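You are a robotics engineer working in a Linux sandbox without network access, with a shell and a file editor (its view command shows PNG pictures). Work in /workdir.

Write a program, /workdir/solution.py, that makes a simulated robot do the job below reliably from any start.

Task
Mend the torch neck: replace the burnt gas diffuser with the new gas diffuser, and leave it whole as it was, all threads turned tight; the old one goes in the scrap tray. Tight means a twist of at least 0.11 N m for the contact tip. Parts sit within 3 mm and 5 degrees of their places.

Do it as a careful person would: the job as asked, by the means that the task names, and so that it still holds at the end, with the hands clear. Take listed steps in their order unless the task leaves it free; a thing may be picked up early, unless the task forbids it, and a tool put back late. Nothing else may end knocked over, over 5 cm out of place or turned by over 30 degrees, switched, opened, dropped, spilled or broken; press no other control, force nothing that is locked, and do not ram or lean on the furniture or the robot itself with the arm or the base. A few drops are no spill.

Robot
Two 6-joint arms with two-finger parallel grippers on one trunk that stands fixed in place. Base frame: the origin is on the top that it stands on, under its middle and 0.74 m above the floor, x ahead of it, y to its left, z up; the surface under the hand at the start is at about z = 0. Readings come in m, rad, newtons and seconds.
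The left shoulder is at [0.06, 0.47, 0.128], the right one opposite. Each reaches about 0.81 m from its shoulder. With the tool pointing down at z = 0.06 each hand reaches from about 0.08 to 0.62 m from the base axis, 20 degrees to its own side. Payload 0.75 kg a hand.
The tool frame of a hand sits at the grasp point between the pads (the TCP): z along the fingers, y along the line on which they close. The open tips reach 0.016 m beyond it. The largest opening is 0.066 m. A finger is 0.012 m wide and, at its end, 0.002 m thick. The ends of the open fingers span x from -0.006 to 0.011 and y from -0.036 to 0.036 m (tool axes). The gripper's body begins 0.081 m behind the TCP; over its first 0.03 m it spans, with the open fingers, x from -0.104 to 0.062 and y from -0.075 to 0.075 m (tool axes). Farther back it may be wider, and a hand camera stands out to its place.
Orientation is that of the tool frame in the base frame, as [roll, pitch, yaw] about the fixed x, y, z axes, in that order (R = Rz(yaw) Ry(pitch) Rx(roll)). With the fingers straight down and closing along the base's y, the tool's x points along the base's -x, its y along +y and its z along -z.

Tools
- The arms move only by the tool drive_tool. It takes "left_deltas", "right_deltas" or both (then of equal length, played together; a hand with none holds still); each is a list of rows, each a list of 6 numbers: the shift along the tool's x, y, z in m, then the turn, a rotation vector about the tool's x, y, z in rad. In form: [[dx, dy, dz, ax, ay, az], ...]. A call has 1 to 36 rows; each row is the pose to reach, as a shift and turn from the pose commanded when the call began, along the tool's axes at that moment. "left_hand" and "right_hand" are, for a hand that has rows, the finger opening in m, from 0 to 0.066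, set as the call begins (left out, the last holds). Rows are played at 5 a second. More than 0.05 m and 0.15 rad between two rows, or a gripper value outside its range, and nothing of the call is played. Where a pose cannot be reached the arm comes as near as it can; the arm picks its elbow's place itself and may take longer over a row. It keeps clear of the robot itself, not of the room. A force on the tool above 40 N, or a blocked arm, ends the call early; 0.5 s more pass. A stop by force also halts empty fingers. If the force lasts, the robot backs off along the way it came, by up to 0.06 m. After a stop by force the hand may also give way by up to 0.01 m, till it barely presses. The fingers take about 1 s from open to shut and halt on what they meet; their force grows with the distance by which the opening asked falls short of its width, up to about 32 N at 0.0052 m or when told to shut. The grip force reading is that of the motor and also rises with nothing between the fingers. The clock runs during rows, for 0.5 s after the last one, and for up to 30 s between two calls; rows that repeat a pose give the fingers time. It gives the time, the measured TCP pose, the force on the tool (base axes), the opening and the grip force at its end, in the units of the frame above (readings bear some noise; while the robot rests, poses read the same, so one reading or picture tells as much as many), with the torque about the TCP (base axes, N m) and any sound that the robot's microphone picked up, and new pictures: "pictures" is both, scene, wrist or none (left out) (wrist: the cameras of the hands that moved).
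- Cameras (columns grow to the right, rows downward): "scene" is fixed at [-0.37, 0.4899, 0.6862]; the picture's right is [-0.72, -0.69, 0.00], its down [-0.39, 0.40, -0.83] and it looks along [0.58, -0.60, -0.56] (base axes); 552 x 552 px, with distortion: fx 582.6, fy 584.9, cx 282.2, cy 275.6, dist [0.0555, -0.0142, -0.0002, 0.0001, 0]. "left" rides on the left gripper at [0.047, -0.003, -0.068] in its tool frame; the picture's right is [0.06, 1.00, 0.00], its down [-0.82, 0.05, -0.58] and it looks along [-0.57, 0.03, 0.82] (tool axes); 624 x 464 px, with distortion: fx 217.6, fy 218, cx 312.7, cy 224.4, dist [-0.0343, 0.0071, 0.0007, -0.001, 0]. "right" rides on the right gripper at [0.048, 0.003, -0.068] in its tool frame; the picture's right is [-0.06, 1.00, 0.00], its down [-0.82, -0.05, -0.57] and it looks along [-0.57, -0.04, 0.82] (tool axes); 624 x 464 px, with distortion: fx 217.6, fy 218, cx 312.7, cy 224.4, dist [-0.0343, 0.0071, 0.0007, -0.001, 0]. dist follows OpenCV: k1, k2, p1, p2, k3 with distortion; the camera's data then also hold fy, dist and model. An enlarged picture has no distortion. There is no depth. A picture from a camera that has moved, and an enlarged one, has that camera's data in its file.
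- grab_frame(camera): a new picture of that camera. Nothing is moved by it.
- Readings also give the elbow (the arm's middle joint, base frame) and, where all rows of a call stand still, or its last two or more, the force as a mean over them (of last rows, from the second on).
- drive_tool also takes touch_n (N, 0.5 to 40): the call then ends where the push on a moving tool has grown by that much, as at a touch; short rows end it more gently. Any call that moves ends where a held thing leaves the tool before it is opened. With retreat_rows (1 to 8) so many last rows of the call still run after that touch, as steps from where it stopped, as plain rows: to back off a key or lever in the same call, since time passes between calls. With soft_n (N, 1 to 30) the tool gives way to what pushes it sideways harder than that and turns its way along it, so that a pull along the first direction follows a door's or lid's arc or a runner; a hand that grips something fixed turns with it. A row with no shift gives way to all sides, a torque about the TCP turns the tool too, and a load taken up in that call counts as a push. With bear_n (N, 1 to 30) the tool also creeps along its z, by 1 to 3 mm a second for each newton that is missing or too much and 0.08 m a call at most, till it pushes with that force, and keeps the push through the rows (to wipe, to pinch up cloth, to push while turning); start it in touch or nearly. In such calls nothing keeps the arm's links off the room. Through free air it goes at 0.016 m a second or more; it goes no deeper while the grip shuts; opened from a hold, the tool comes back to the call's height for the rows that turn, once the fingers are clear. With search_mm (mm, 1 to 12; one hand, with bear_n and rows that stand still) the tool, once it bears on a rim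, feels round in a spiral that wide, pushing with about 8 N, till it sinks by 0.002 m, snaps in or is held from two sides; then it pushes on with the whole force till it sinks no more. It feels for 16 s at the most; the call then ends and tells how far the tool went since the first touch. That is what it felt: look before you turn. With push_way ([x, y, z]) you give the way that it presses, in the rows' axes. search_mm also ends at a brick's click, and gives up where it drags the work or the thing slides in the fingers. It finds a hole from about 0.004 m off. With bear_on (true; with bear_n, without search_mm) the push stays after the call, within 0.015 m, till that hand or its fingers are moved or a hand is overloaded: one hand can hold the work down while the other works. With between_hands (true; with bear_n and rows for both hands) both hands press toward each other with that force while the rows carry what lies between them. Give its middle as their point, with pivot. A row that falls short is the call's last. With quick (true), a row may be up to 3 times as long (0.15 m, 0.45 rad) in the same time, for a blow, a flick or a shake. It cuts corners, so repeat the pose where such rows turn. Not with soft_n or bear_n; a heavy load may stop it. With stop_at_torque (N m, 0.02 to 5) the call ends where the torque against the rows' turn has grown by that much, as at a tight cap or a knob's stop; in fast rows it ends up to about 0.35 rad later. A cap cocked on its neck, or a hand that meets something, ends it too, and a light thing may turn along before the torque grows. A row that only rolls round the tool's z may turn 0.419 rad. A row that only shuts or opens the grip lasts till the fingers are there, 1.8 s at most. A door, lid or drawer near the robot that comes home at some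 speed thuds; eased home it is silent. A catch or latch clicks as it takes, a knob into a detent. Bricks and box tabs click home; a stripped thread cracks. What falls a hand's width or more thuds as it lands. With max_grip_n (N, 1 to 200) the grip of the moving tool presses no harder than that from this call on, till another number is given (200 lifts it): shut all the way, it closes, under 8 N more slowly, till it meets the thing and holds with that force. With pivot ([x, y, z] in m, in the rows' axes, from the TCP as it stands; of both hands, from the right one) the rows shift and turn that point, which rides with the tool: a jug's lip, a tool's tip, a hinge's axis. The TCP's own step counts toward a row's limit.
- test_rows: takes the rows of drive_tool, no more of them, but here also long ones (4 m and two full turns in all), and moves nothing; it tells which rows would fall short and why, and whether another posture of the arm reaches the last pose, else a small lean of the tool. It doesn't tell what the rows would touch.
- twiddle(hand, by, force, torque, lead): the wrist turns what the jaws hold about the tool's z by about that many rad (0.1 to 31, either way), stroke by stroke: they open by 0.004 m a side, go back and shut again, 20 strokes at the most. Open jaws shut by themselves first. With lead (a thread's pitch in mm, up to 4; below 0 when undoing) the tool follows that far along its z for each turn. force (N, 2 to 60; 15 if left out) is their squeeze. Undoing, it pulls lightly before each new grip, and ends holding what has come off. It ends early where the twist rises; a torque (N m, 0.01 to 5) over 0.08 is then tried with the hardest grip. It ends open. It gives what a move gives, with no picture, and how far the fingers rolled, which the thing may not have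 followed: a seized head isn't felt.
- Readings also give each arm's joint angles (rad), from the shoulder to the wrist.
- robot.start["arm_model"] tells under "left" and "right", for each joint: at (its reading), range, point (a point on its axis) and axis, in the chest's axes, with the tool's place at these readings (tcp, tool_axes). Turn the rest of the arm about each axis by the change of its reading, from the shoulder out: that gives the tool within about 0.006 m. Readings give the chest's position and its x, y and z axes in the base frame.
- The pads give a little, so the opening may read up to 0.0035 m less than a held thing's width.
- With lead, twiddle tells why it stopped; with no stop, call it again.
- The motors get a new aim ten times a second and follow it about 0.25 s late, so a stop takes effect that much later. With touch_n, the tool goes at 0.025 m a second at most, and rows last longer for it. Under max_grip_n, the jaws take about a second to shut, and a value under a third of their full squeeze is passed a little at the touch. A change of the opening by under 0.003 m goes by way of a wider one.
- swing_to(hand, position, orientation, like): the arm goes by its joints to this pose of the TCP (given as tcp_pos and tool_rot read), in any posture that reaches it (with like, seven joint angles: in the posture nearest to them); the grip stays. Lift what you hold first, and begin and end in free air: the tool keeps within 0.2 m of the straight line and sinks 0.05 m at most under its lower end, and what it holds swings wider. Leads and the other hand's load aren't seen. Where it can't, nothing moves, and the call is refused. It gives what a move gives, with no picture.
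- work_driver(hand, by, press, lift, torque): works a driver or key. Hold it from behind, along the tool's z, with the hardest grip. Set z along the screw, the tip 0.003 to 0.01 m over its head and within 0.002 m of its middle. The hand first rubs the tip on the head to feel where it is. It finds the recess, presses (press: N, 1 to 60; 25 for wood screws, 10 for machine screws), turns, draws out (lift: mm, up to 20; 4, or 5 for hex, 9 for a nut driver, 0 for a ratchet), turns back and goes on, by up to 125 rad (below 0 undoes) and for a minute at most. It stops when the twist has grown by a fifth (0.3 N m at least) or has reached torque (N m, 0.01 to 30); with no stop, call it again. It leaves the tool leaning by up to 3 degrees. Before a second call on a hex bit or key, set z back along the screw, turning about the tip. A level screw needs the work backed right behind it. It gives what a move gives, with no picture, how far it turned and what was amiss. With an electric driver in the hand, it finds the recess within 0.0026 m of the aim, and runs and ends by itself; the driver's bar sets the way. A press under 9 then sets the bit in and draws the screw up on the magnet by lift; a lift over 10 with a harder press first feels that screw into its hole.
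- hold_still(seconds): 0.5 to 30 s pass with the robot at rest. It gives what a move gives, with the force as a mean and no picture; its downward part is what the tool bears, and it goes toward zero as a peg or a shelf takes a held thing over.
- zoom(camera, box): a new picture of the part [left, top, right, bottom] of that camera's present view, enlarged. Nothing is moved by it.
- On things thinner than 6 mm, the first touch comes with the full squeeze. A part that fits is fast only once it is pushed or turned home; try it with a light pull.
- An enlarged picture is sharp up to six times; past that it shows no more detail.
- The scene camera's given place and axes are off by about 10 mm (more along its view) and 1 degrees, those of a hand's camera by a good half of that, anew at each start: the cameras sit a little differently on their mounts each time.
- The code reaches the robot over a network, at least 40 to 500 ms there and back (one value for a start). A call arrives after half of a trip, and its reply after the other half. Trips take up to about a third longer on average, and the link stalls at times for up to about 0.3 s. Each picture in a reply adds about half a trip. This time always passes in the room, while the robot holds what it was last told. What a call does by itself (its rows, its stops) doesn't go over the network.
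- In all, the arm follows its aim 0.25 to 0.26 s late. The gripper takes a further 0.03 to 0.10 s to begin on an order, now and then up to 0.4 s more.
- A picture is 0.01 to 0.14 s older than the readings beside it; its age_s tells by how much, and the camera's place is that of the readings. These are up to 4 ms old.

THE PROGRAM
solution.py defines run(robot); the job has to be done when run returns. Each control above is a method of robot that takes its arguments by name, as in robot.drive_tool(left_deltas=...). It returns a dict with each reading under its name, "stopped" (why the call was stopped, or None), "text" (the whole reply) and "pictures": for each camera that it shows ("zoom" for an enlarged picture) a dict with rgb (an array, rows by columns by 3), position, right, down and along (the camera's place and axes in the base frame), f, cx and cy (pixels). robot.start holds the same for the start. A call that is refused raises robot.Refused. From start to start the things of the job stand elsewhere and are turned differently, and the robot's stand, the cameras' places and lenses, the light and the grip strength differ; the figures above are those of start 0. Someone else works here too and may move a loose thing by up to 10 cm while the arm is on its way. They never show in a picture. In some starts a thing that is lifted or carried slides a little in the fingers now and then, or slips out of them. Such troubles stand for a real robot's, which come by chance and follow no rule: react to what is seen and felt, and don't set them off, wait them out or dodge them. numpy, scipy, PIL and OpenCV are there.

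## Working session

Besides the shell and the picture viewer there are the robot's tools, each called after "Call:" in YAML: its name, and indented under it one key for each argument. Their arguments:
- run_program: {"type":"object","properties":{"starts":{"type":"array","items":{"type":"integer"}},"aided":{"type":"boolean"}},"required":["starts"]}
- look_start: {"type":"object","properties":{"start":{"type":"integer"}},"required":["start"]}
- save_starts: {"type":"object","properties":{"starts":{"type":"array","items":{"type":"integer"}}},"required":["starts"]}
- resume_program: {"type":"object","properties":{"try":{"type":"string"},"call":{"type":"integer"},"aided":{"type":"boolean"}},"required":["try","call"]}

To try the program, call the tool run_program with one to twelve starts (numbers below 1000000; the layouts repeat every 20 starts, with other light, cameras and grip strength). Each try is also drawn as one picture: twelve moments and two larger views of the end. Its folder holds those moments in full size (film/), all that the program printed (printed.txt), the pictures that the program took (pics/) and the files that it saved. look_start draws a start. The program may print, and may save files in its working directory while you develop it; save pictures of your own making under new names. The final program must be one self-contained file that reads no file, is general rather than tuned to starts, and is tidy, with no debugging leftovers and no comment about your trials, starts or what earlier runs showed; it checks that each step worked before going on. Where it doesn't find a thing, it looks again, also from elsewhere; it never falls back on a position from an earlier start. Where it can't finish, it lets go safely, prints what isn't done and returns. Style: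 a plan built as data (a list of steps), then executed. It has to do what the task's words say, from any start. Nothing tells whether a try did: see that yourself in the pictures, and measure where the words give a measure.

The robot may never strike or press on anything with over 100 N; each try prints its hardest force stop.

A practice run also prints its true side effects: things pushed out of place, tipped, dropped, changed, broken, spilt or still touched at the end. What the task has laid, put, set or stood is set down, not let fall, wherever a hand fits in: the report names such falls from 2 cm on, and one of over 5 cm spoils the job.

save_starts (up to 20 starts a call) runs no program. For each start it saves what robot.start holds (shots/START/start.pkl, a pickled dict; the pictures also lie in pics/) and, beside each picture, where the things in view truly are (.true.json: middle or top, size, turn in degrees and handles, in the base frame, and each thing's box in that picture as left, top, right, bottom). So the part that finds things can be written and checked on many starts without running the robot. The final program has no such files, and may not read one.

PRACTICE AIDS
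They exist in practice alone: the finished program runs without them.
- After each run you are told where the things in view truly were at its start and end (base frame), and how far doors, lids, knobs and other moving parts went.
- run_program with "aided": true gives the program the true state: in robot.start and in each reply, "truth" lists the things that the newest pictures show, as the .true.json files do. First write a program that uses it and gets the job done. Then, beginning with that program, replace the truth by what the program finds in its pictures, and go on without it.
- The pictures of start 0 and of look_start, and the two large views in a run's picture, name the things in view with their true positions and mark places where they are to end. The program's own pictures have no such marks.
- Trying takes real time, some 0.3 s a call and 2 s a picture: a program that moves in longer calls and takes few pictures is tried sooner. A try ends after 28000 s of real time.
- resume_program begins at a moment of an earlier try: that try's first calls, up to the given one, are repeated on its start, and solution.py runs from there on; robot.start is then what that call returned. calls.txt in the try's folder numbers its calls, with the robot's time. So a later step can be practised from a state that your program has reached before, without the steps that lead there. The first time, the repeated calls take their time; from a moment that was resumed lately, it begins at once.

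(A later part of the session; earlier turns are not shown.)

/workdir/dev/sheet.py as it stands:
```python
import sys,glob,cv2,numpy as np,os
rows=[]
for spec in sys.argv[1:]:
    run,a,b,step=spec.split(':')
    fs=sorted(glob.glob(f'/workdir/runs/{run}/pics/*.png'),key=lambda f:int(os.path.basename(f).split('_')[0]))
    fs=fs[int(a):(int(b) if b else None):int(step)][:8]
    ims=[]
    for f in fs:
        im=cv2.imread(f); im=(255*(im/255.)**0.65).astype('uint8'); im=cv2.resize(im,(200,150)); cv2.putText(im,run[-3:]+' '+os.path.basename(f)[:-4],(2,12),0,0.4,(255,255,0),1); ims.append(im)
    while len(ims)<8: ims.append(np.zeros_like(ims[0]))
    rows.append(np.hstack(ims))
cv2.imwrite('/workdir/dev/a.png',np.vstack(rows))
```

View /workdir/dev/a.png

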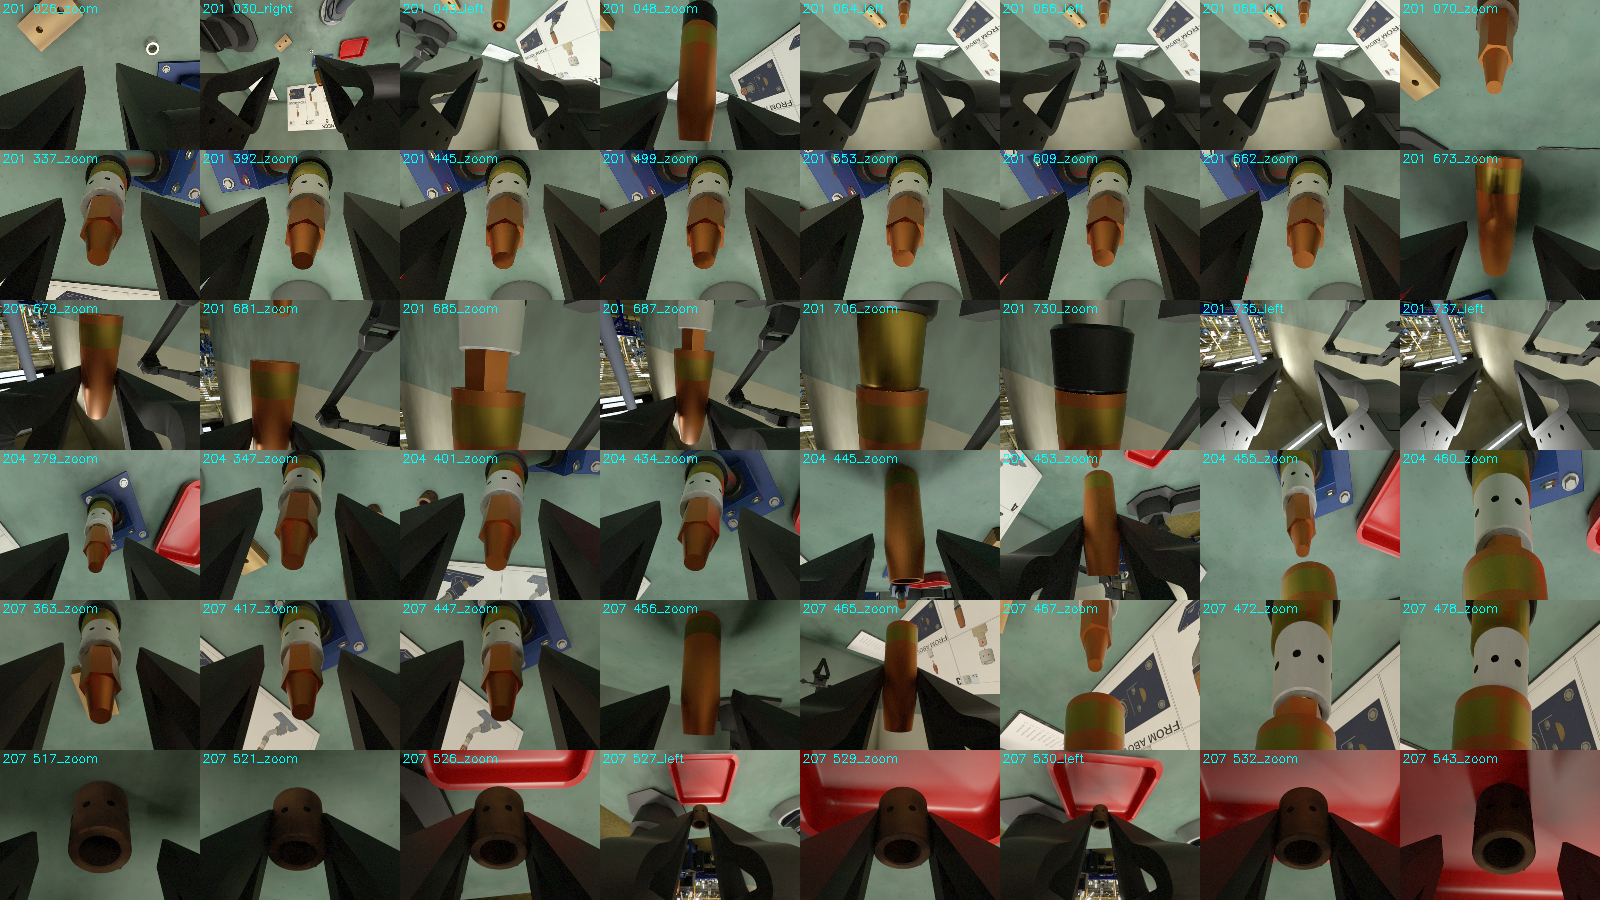

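Call:
run_program:
  starts: [212,213,214,215,216,217,218,219,222,227,228,233]

```text
start 212: the program ran to its end; ended at 854 s after 606 calls; force stops 0; side effects: none; picture: runs/077_start212/film.png
truly, at the start (base frame, m): gas diffuser middle [0.308, 0.083, 0.012], turned -104.0 degrees; contact tip middle [0.24, -0.06, 0.187], turned -90.0 degrees; gas shroud middle [0.24, -0.06, 0.171], turned -90.0 degrees; scrap tray top [0.112, 0.162, 0.004], turned -112.0 degrees; scrap tray middle [0.112, 0.162, 0.015], turned -112.0 degrees; clipboard middle [0.52, -0.5, 0.009], turned -86.0 degrees; leaflet middle [0.562, 0.042, 0.133], turned -86.0 degrees
truly, at the end (base frame, m): gas diffuser middle [0.241, -0.061, 0.162], turned 132.0 degrees; contact tip middle [0.24, -0.06, 0.187], turned 120.0 degrees; gas shroud middle [0.24, -0.06, 0.171], turned -135.0 degrees; burnt gas diffuser middle [0.11, 0.164, 0.016], turned -36.0 degrees; scrap tray top [0.113, 0.16, 0.004], turned -112.0 degrees; clipboard middle [0.52, -0.5, 0.009], turned -86.0 degrees; tip block middle [0.095, -0.18, 0.01], turned -82.0 degrees; scrap tray middle [0.113, 0.16, 0.015], turned -112.0 degrees
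look the table over
take the shroud off and stand it aside
get the new diffuser within reach
unscrew the contact tip
take the burnt diffuser off
put the new diffuser on
  trouble: the new diffuser is not where it was
screw the contact tip in tight
  the tip holds a twist of 0.24 N m
put the shroud on
see the burnt diffuser into the scrap tray
take the hands clear
Done: the torch neck is whole with its new diffuser, and the burnt one is in the scrap tray.

start 213: the program ran to its end; ended at 1149 s after 686 calls; force stops 0; side effects: none; picture: runs/077_start213/film.png
truly, at the start (base frame, m): gas diffuser middle [0.125, -0.163, 0.012], turned 126.0 degrees; contact tip middle [0.09, -0.01, 0.187], turned -90.0 degrees; gas shroud middle [0.09, -0.01, 0.171], turned -90.0 degrees; scrap tray top [0.085, 0.235, 0.004], turned -77.0 degrees; clipboard middle [0.37, -0.45, 0.009], turned -86.0 degrees; leaflet middle [0.365, 0.009, 0.133], turned -83.0 degrees; scrap tray middle [0.085, 0.235, 0.015], turned -77.0 degrees
truly, at the end (base frame, m): gas diffuser middle [0.09, -0.011, 0.162], turned 159.0 degrees; contact tip middle [0.09, -0.01, 0.187], turned 125.0 degrees; gas shroud middle [0.09, -0.01, 0.171], turned -90.0 degrees; burnt gas diffuser middle [0.084, 0.226, 0.016], turned -137.0 degrees; scrap tray top [0.084, 0.234, 0.004], turned -77.0 degrees; clipboard middle [0.37, -0.45, 0.009], turned -86.0 degrees; scrap tray middle [0.084, 0.234, 0.015], turned -77.0 degrees; leaflet middle [0.365, 0.009, 0.133], turned -83.0 degrees
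look the table over
take the shroud off and stand it aside
get the new diffuser within reach
unscrew the contact tip
take the burnt diffuser off
put the new diffuser on
screw the contact tip in tight
  the tip holds a twist of 0.18 N m
put the shroud on
see the burnt diffuser into the scrap tray
take the hands clear
Done: the torch neck is whole with its new diffuser, and the burnt one is in the scrap tray.

start 214: the program ran to its end; ended at 881 s after 536 calls; force stops 0; side effects: none; picture: runs/077_start214/film.png
truly, at the start (base frame, m): gas diffuser middle [0.154, -0.02, 0.012], turned -147.0 degrees; contact tip middle [0.24, 0.04, 0.187], turned -90.0 degrees; gas shroud middle [0.24, 0.04, 0.171], turned -90.0 degrees; scrap tray top [0.187, 0.29, 0.004], turned -52.0 degrees; scrap tray middle [0.187, 0.29, 0.015], turned -52.0 degrees; leaflet middle [0.51, 0.142, 0.133], turned -79.0 degrees; clipboard middle [0.52, -0.4, 0.009], turned -86.0 degrees
truly, at the end (base frame, m): gas shroud middle [0.24, 0.04, 0.171], turned -90.0 degrees; burnt gas diffuser middle [0.185, 0.288, 0.016], turned 39.0 degrees; scrap tray top [0.188, 0.289, 0.004], turned -52.0 degrees; scrap tray middle [0.188, 0.289, 0.015], turned -52.0 degrees; clipboard middle [0.52, -0.4, 0.009], turned -86.0 degrees; leaflet middle [0.51, 0.142, 0.133], turned -79.0 degrees; tip block middle [0.065, -0.104, 0.01], turned -81.0 degrees
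look the table over
take the shroud off and stand it aside
get the new diffuser within reach
unscrew the contact tip
take the burnt diffuser off
put the new diffuser on
  trouble: the new diffuser is not where it was
screw the contact tip in tight
  the tip holds a twist of 0.24 N m
put the shroud on
see the burnt diffuser into the scrap tray
take the hands clear
Done: the torch neck is whole with its new diffuser, and the burnt one is in the scrap tray.

start 215: the program ran to its end; ended at 939 s after 667 calls; force stops 0; side effects: none; picture: runs/077_start215/film.png
truly, at the start (base frame, m): gas diffuser middle [0.187, -0.093, 0.012], turned -108.0 degrees; contact tip middle [0.24, -0.06, 0.187], turned -90.0 degrees; gas shroud middle [0.24, -0.06, 0.171], turned -90.0 degrees; scrap tray top [0.231, 0.16, 0.004], turned -120.0 degrees; leaflet middle [0.447, 0.066, 0.133], turned -85.0 degrees; tip block middle [0.09, -0.238, 0.01], turned -114.0 degrees
truly, at the end (base frame, m): gas diffuser middle [0.241, -0.061, 0.162], turned 174.0 degrees; contact tip middle [0.24, -0.06, 0.187], turned 120.0 degrees; gas shroud middle [0.24, -0.06, 0.171], turned 140.0 degrees; burnt gas diffuser middle [0.236, 0.155, 0.016], turned -46.0 degrees; scrap tray top [0.232, 0.157, 0.004], turned -121.0 degrees; tip block middle [0.09, -0.238, 0.01], turned -114.0 degrees; clipboard middle [0.52, -0.5, 0.009], turned -86.0 degrees; scrap tray middle [0.232, 0.157, 0.015], turned -121.0 degrees; leaflet middle [0.447, 0.066, 0.133], turned -85.0 degrees
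look the table over
take the shroud off and stand it aside
get the new diffuser within reach
unscrew the contact tip
take the burnt diffuser off
put the new diffuser on
screw the contact tip in tight
  the tip holds a twist of 0.19 N m
put the shroud on
  trouble: the right camera does not show the torch clearly
see the burnt diffuser into the scrap tray
take the hands clear
Done: the torch neck is whole with its new diffuser, and the burnt one is in the scrap tray.

start 216: the program ran to its end; ended at 1023 s after 682 calls; force stops 0; side effects: none; picture: runs/077_start216/film.png
truly, at the start (base frame, m): gas diffuser middle [0.036, -0.102, 0.012], turned 131.0 degrees; contact tip middle [0.14, -0.06, 0.187], turned -90.0 degrees; gas shroud middle [0.14, -0.06, 0.171], turned -90.0 degrees; scrap tray top [0.074, 0.194, 0.004], turned -84.0 degrees; leaflet middle [0.423, -0.022, 0.133], turned -97.0 degrees
truly, at the end (base frame, m): gas diffuser middle [0.14, -0.061, 0.162], turned 96.0 degrees; contact tip middle [0.14, -0.06, 0.187], turned 121.0 degrees; gas shroud middle [0.14, -0.06, 0.171], turned -135.0 degrees; burnt gas diffuser middle [0.079, 0.196, 0.016], turned -175.0 degrees; scrap tray top [0.074, 0.192, 0.004], turned -84.0 degrees; clipboard middle [0.42, -0.5, 0.009], turned -86.0 degrees; tip block middle [0.069, -0.33, 0.01], turned -87.0 degrees; scrap tray middle [0.074, 0.192, 0.015], turned -84.0 degrees; leaflet middle [0.423, -0.022, 0.133], turned -97.0 degrees
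look the table over
take the shroud off and stand it aside
get the new diffuser within reach
unscrew the contact tip
take the burnt diffuser off
put the new diffuser on
screw the contact tip in tight
  the tip holds a twist of 0.20 N m
put the shroud on
see the burnt diffuser into the scrap tray
take the hands clear
Done: the torch neck is whole with its new diffuser, and the burnt one is in the scrap tray.

start 217: the program ran to its end; ended at 1149 s after 686 calls; force stops 0; side effects: none; picture: runs/077_start217/film.png
truly, at the start (base frame, m): gas diffuser middle [0.163, -0.088, 0.012], turned -88.0 degrees; contact tip middle [0.24, 0.04, 0.187], turned -90.0 degrees; gas shroud middle [0.24, 0.04, 0.171], turned -90.0 degrees; scrap tray top [0.107, 0.151, 0.004], turned -123.0 degrees; leaflet middle [0.48, 0.093, 0.133], turned -106.0 degrees; scrap tray middle [0.107, 0.151, 0.015], turned -123.0 degrees; clipboard middle [0.52, -0.4, 0.009], turned -86.0 degrees; tip block middle [0.244, -0.206, 0.01], turned -98.0 degrees
truly, at the end (base frame, m): gas diffuser middle [0.24, 0.039, 0.162], turned -110.0 degrees; contact tip middle [0.24, 0.04, 0.187], turned 119.0 degrees; gas shroud middle [0.24, 0.04, 0.171], turned -142.0 degrees; burnt gas diffuser middle [0.108, 0.146, 0.016], turned -48.0 degrees; scrap tray top [0.107, 0.152, 0.004], turned -123.0 degrees; tip block middle [0.244, -0.206, 0.01], turned -98.0 degrees; clipboard middle [0.52, -0.4, 0.009], turned -86.0 degrees; scrap tray middle [0.107, 0.152, 0.015], turned -123.0 degrees; leaflet middle [0.48, 0.093, 0.133], turned -106.0 degrees
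look the table over
take the shroud off and stand it aside
get the new diffuser within reach
unscrew the contact tip
take the burnt diffuser off
put the new diffuser on
screw the contact tip in tight
  the tip holds a twist of 0.22 N m
put the shroud on
see the burnt diffuser into the scrap tray
take the hands clear
Done: the torch neck is whole with its new diffuser, and the burnt one is in the scrap tray.

start 218: the program ran to its end; ended at 944 s after 519 calls; force stops 0; side effects: none; picture: runs/077_start218/film.png
truly, at the start (base frame, m): gas diffuser middle [0.088, -0.117, 0.012], turned -34.0 degrees; gas shroud middle [0.14, -0.06, 0.171], turned -90.0 degrees; scrap tray top [0.036, 0.158, 0.004], turned -83.0 degrees; leaflet middle [0.408, -0.049, 0.133], turned -106.0 degrees; tip block middle [0.081, -0.227, 0.01], turned -110.0 degrees
truly, at the end (base frame, m): gas diffuser middle [0.14, -0.061, 0.162], turned -68.0 degrees; contact tip middle [0.14, -0.06, 0.187], turned 121.0 degrees; gas shroud middle [0.14, -0.06, 0.171], turned 86.0 degrees; burnt gas diffuser middle [0.041, 0.161, 0.016], turned 177.0 degrees; scrap tray top [0.036, 0.158, 0.004], turned -83.0 degrees; clipboard middle [0.42, -0.5, 0.009], turned -86.0 degrees; tip block middle [0.081, -0.227, 0.01], turned -110.0 degrees; scrap tray middle [0.036, 0.158, 0.015], turned -83.0 degrees; leaflet middle [0.408, -0.049, 0.133], turned -106.0 degrees
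look the table over
take the shroud off and stand it aside
get the new diffuser within reach
unscrew the contact tip
take the burnt diffuser off
put the new diffuser on
screw the contact tip in tight
  the tip holds a twist of 0.23 N m
put the shroud on
see the burnt diffuser into the scrap tray
take the hands clear
Done: the torch neck is whole with its new diffuser, and the burnt one is in the scrap tray.

start 219: the program ran to its end; ended at 945 s after 514 calls; force stops 0; side effects: none; picture: runs/077_start219/film.png
truly, at the start (base frame, m): gas diffuser middle [0.208, -0.043, 0.012], turned -83.0 degrees; contact tip middle [0.34, -0.06, 0.187], turned -90.0 degrees; gas shroud middle [0.34, -0.06, 0.171], turned -90.0 degrees; scrap tray top [0.206, 0.084, 0.004], turned -115.0 degrees; tip block middle [0.32, -0.275, 0.01], turned -81.0 degrees; leaflet middle [0.526, 0.023, 0.133], turned -99.0 degrees; scrap tray middle [0.206, 0.084, 0.015], turned -115.0 degrees
truly, at the end (base frame, m): gas diffuser middle [0.341, -0.06, 0.162], turned -145.0 degrees; contact tip middle [0.34, -0.06, 0.187], turned 122.0 degrees; gas shroud middle [0.34, -0.06, 0.171], turned -48.0 degrees; burnt gas diffuser middle [0.209, 0.082, 0.016], turned -56.0 degrees; scrap tray top [0.207, 0.084, 0.004], turned -115.0 degrees; tip block middle [0.32, -0.275, 0.01], turned -81.0 degrees; scrap tray middle [0.207, 0.084, 0.015], turned -115.0 degrees; clipboard middle [0.62, -0.5, 0.009], turned -86.0 degrees
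look the table over
take the shroud off and stand it aside
get the new diffuser within reach
unscrew the contact tip
take the burnt diffuser off
put the new diffuser on
screw the contact tip in tight
  the tip holds a twist of 0.23 N m
put the shroud on
see the burnt diffuser into the scrap tray
take the hands clear
Done: the torch neck is whole with its new diffuser, and the burnt one is in the scrap tray.

start 222: the program ran to its end; ended at 1125 s after 661 calls; force stops 2, the hardest at 40 N; side effects: none; picture: runs/077_start222/film.png
truly, at the start (base frame, m): gas diffuser middle [0.118, -0.215, 0.012], turned 131.0 degrees; contact tip middle [0.29, -0.01, 0.187], turned -90.0 degrees; gas shroud middle [0.29, -0.01, 0.171], turned -90.0 degrees; scrap tray top [0.254, 0.243, 0.004], turned -106.0 degrees; tip block middle [0.357, -0.241, 0.01], turned -83.0 degrees; scrap tray middle [0.254, 0.243, 0.015], turned -106.0 degrees; clipboard middle [0.57, -0.45, 0.009], turned -86.0 degrees
truly, at the end (base frame, m): gas diffuser middle [0.291, -0.011, 0.162], turned 138.0 degrees; contact tip middle [0.29, -0.01, 0.187], turned 103.0 degrees; gas shroud middle [0.29, -0.01, 0.171], turned -46.0 degrees; burnt gas diffuser middle [0.26, 0.244, 0.016], turned -47.0 degrees; scrap tray top [0.255, 0.241, 0.004], turned -106.0 degrees; scrap tray middle [0.255, 0.241, 0.015], turned -106.0 degrees; tip block middle [0.357, -0.241, 0.01], turned -83.0 degrees; clipboard middle [0.57, -0.45, 0.009], turned -86.0 degrees
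look the table over
take the shroud off and stand it aside
get the new diffuser within reach
unscrew the contact tip
take the burnt diffuser off
put the new diffuser on
screw the contact tip in tight
  the tip holds a twist of 0.23 N m
put the shroud on
see the burnt diffuser into the scrap tray
take the hands clear
Done: the torch neck is whole with its new diffuser, and the burnt one is in the scrap tray.

start 227: the program ran to its end; ended at 1205 s after 744 calls; force stops 0; side effects: none; picture: runs/077_start227/film.png
truly, at the start (base frame, m): gas diffuser middle [0.301, 0.107, 0.012], turned -116.0 degrees; contact tip middle [0.24, 0.04, 0.187], turned -90.0 degrees; gas shroud middle [0.24, 0.04, 0.171], turned -90.0 degrees; scrap tray top [0.148, 0.288, 0.004], turned -101.0 degrees; scrap tray middle [0.148, 0.288, 0.015], turned -101.0 degrees; clipboard middle [0.52, -0.4, 0.009], turned -86.0 degrees; leaflet middle [0.469, 0.087, 0.133], turned -78.0 degrees
truly, at the end (base frame, m): contact tip middle [0.24, 0.04, 0.187], turned 123.0 degrees; gas shroud middle [0.24, 0.04, 0.171], turned 90.0 degrees; burnt gas diffuser middle [0.152, 0.284, 0.016], turned -147.0 degrees; scrap tray top [0.148, 0.288, 0.004], turned -101.0 degrees; scrap tray middle [0.148, 0.288, 0.015], turned -101.0 degrees; clipboard middle [0.52, -0.4, 0.009], turned -86.0 degrees; tip block middle [0.222, -0.108, 0.01], turned -81.0 degrees; leaflet middle [0.469, 0.087, 0.133], turned -78.0 degrees
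look the table over
take the shroud off and stand it aside
get the new diffuser within reach
unscrew the contact tip
take the burnt diffuser off
put the new diffuser on
screw the contact tip in tight
  the tip holds a twist of 0.20 N m
put the shroud on
see the burnt diffuser into the scrap tray
take the hands clear
Done: the torch neck is whole with its new diffuser, and the burnt one is in the scrap tray.

start 228: the program ran to its end; ended at 944 s after 461 calls; force stops 0; side effects: none; picture: runs/077_start228/film.png
truly, at the start (base frame, m): gas diffuser middle [0.12, -0.065, 0.012], turned -33.0 degrees; contact tip middle [0.14, -0.01, 0.187], turned -90.0 degrees; gas shroud middle [0.14, -0.01, 0.171], turned -90.0 degrees; scrap tray top [0.08, 0.194, 0.004], turned -86.0 degrees; leaflet middle [0.379, 0.101, 0.133], turned -90.0 degrees; clipboard middle [0.42, -0.45, 0.009], turned -86.0 degrees; scrap tray middle [0.08, 0.194, 0.015], turned -86.0 degrees
truly, at the end (base frame, m): gas diffuser middle [0.14, -0.011, 0.162], turned 9.0 degrees; contact tip middle [0.14, -0.01, 0.187], turned 123.0 degrees; gas shroud middle [0.14, -0.01, 0.171], turned -25.0 degrees; burnt gas diffuser middle [0.076, 0.191, 0.016], turned 169.0 degrees; scrap tray top [0.08, 0.193, 0.004], turned -85.0 degrees; clipboard middle [0.42, -0.45, 0.009], turned -86.0 degrees; scrap tray middle [0.08, 0.193, 0.015], turned -85.0 degrees; tip block middle [0.085, -0.172, 0.01], turned -53.0 degrees; leaflet middle [0.379, 0.101, 0.133], turned -90.0 degrees
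look the table over
take the shroud off and stand it aside
get the new diffuser within reach
unscrew the contact tip
take the burnt diffuser off
put the new diffuser on
screw the contact tip in tight
  the tip holds a twist of 0.23 N m
put the shroud on
see the burnt diffuser into the scrap tray
take the hands clear
Done: the torch neck is whole with its new diffuser, and the burnt one is in the scrap tray.

start 233: the program ran to its end; ended at 780 s after 436 calls; force stops 0; side effects: none; picture: runs/077_start233/film.png
truly, at the start (base frame, m): gas diffuser middle [0.125, -0.163, 0.012], turned 126.0 degrees; gas shroud middle [0.09, -0.01, 0.171], turned -90.0 degrees; scrap tray top [0.085, 0.235, 0.004], turned -77.0 degrees; clipboard middle [0.37, -0.45, 0.009], turned -86.0 degrees; leaflet middle [0.365, 0.009, 0.133], turned -83.0 degrees; scrap tray middle [0.085, 0.235, 0.015], turned -77.0 degrees
truly, at the end (base frame, m): gas diffuser middle [0.09, -0.011, 0.162], turned 152.0 degrees; contact tip middle [0.09, -0.01, 0.187], turned 124.0 degrees; gas shroud middle [0.09, -0.01, 0.171], turned 14.0 degrees; burnt gas diffuser middle [0.09, 0.232, 0.016], turned -166.0 degrees; scrap tray top [0.084, 0.234, 0.004], turned -77.0 degrees; clipboard middle [0.37, -0.45, 0.009], turned -86.0 degrees; scrap tray middle [0.084, 0.234, 0.015], turned -77.0 degrees; leaflet middle [0.365, 0.009, 0.133], turned -83.0 degrees
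look the table over
take the shroud off and stand it aside
get the new diffuser within reach
unscrew the contact tip
take the burnt diffuser off
put the new diffuser on
screw the contact tip in tight
  the tip holds a twist of 0.24 N m
put the shroud on
see the burnt diffuser into the scrap tray
take the hands clear
Done: the torch neck is whole with its new diffuser, and the burnt one is in the scrap tray.
```

```bash
cd /workdir && cmp solution.py final.py && echo same && python dev/sheet.py 077_start214:-40:-24:2 077_start214:-24:-8:2 077_start214:-8::1 077_start227:-34:-18:2 077_start227:-18:-2:2 077_start222:-40:-24:2 077_start222:-16::2; grep -c . runs/077_start222/calls.txt; grep -nE "open\(|import |truth|#dbg" solution.py
```

```text
same
661
7:from functools import cached_property
9:import cv2
10:import numpy as np
11:from scipy.ndimage import gaussian_filter1d
12:from scipy.spatial.transform import Rotation
```

View /workdir/dev/a.png

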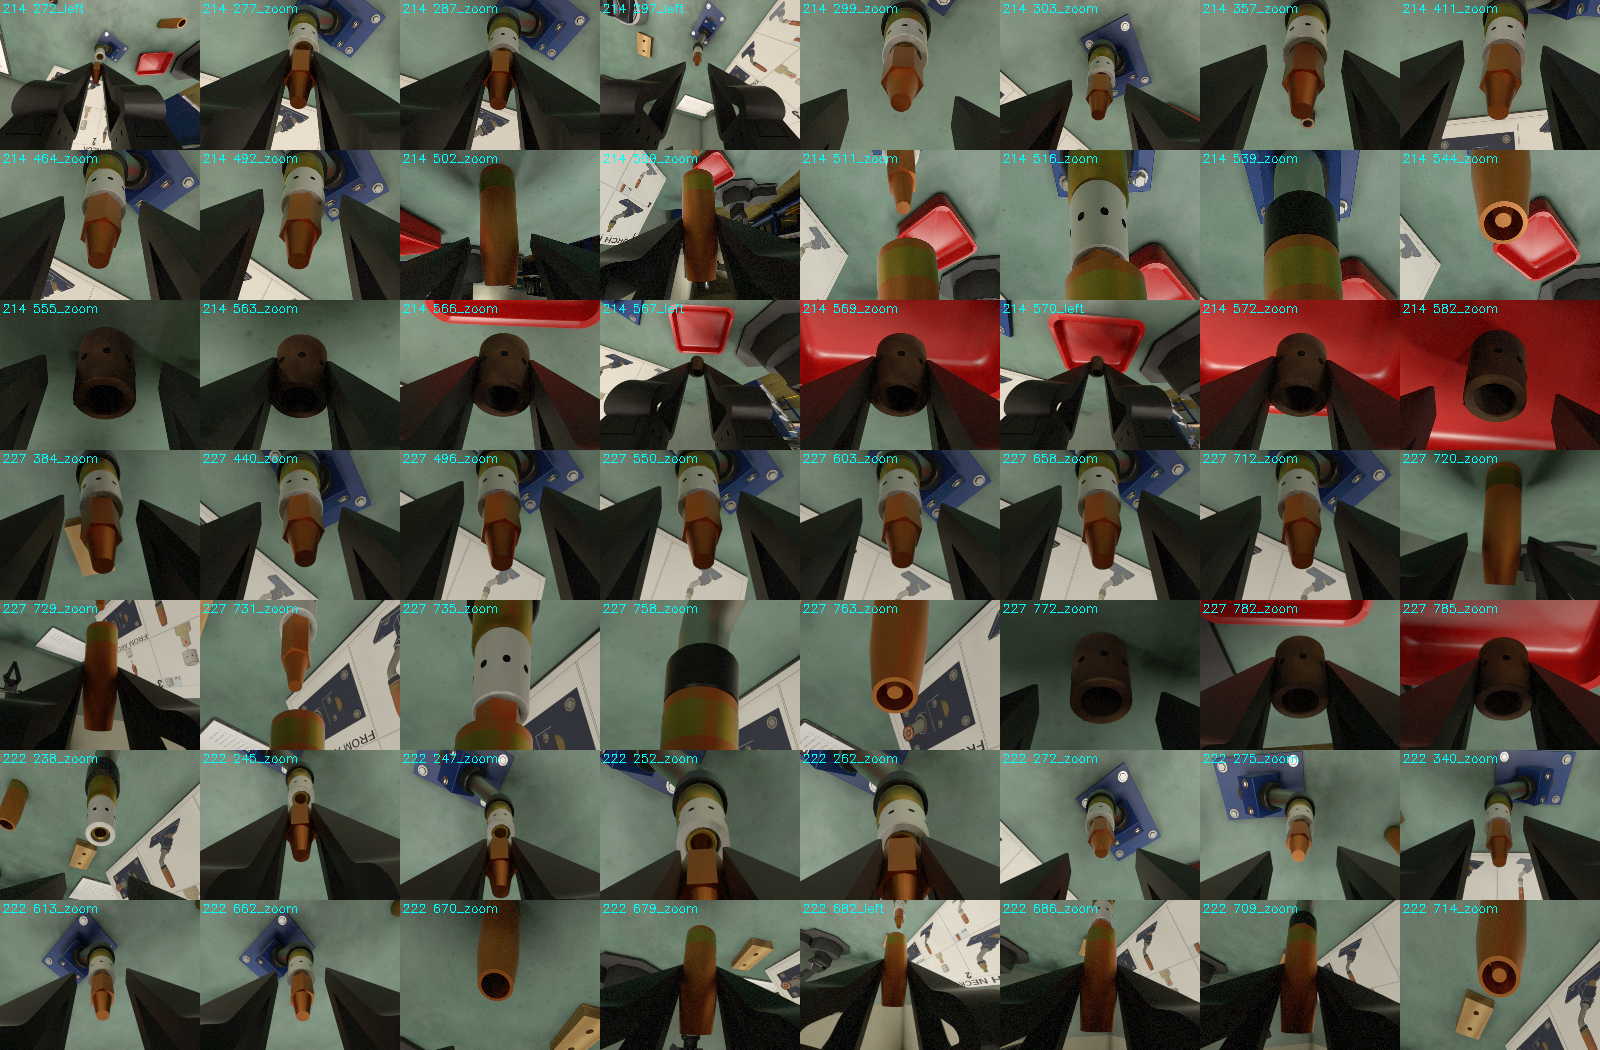

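View /workdir/runs/077_start222/film.png

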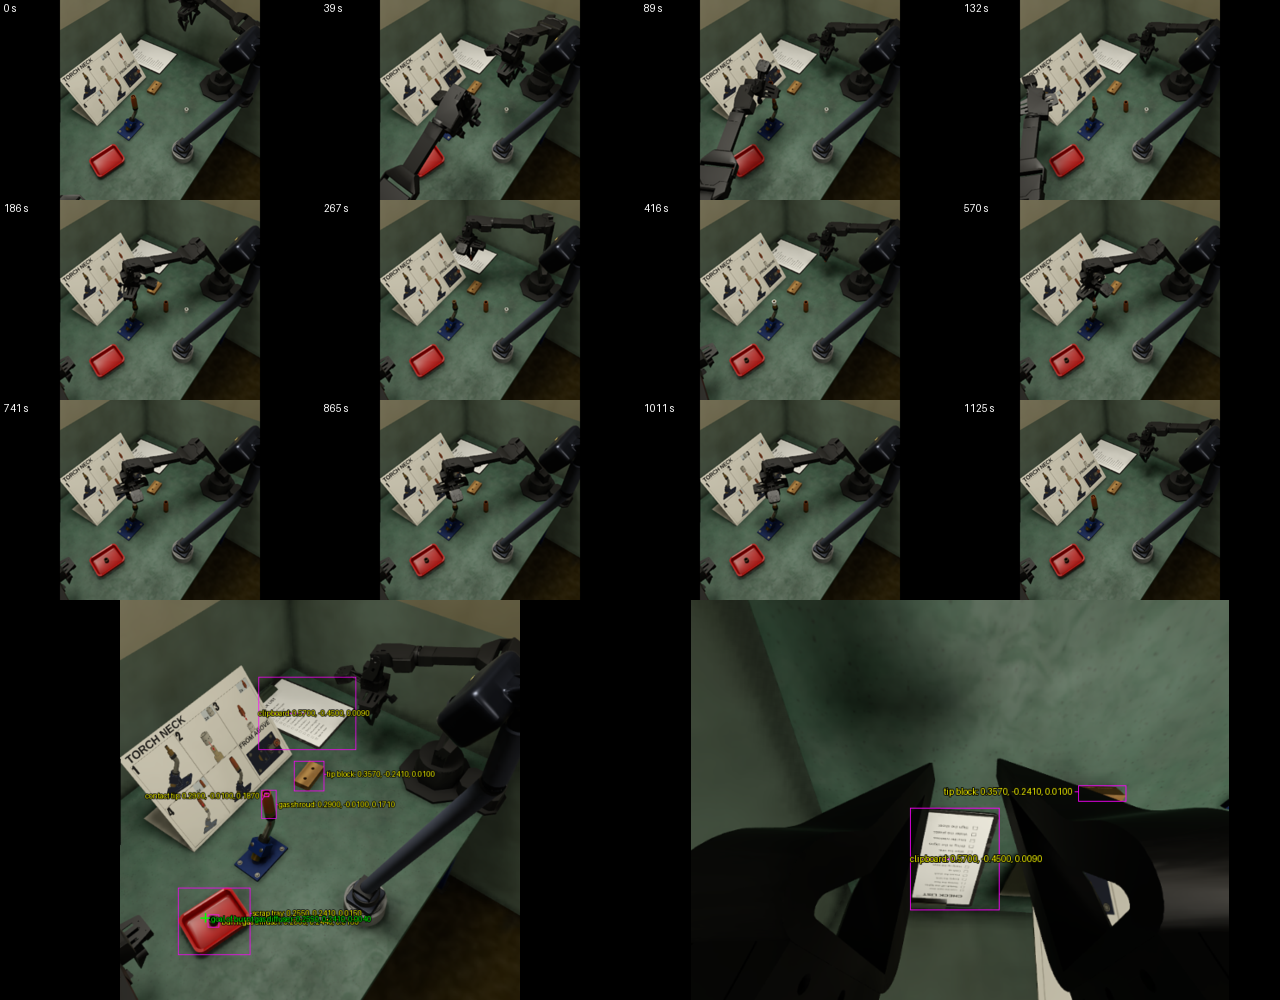

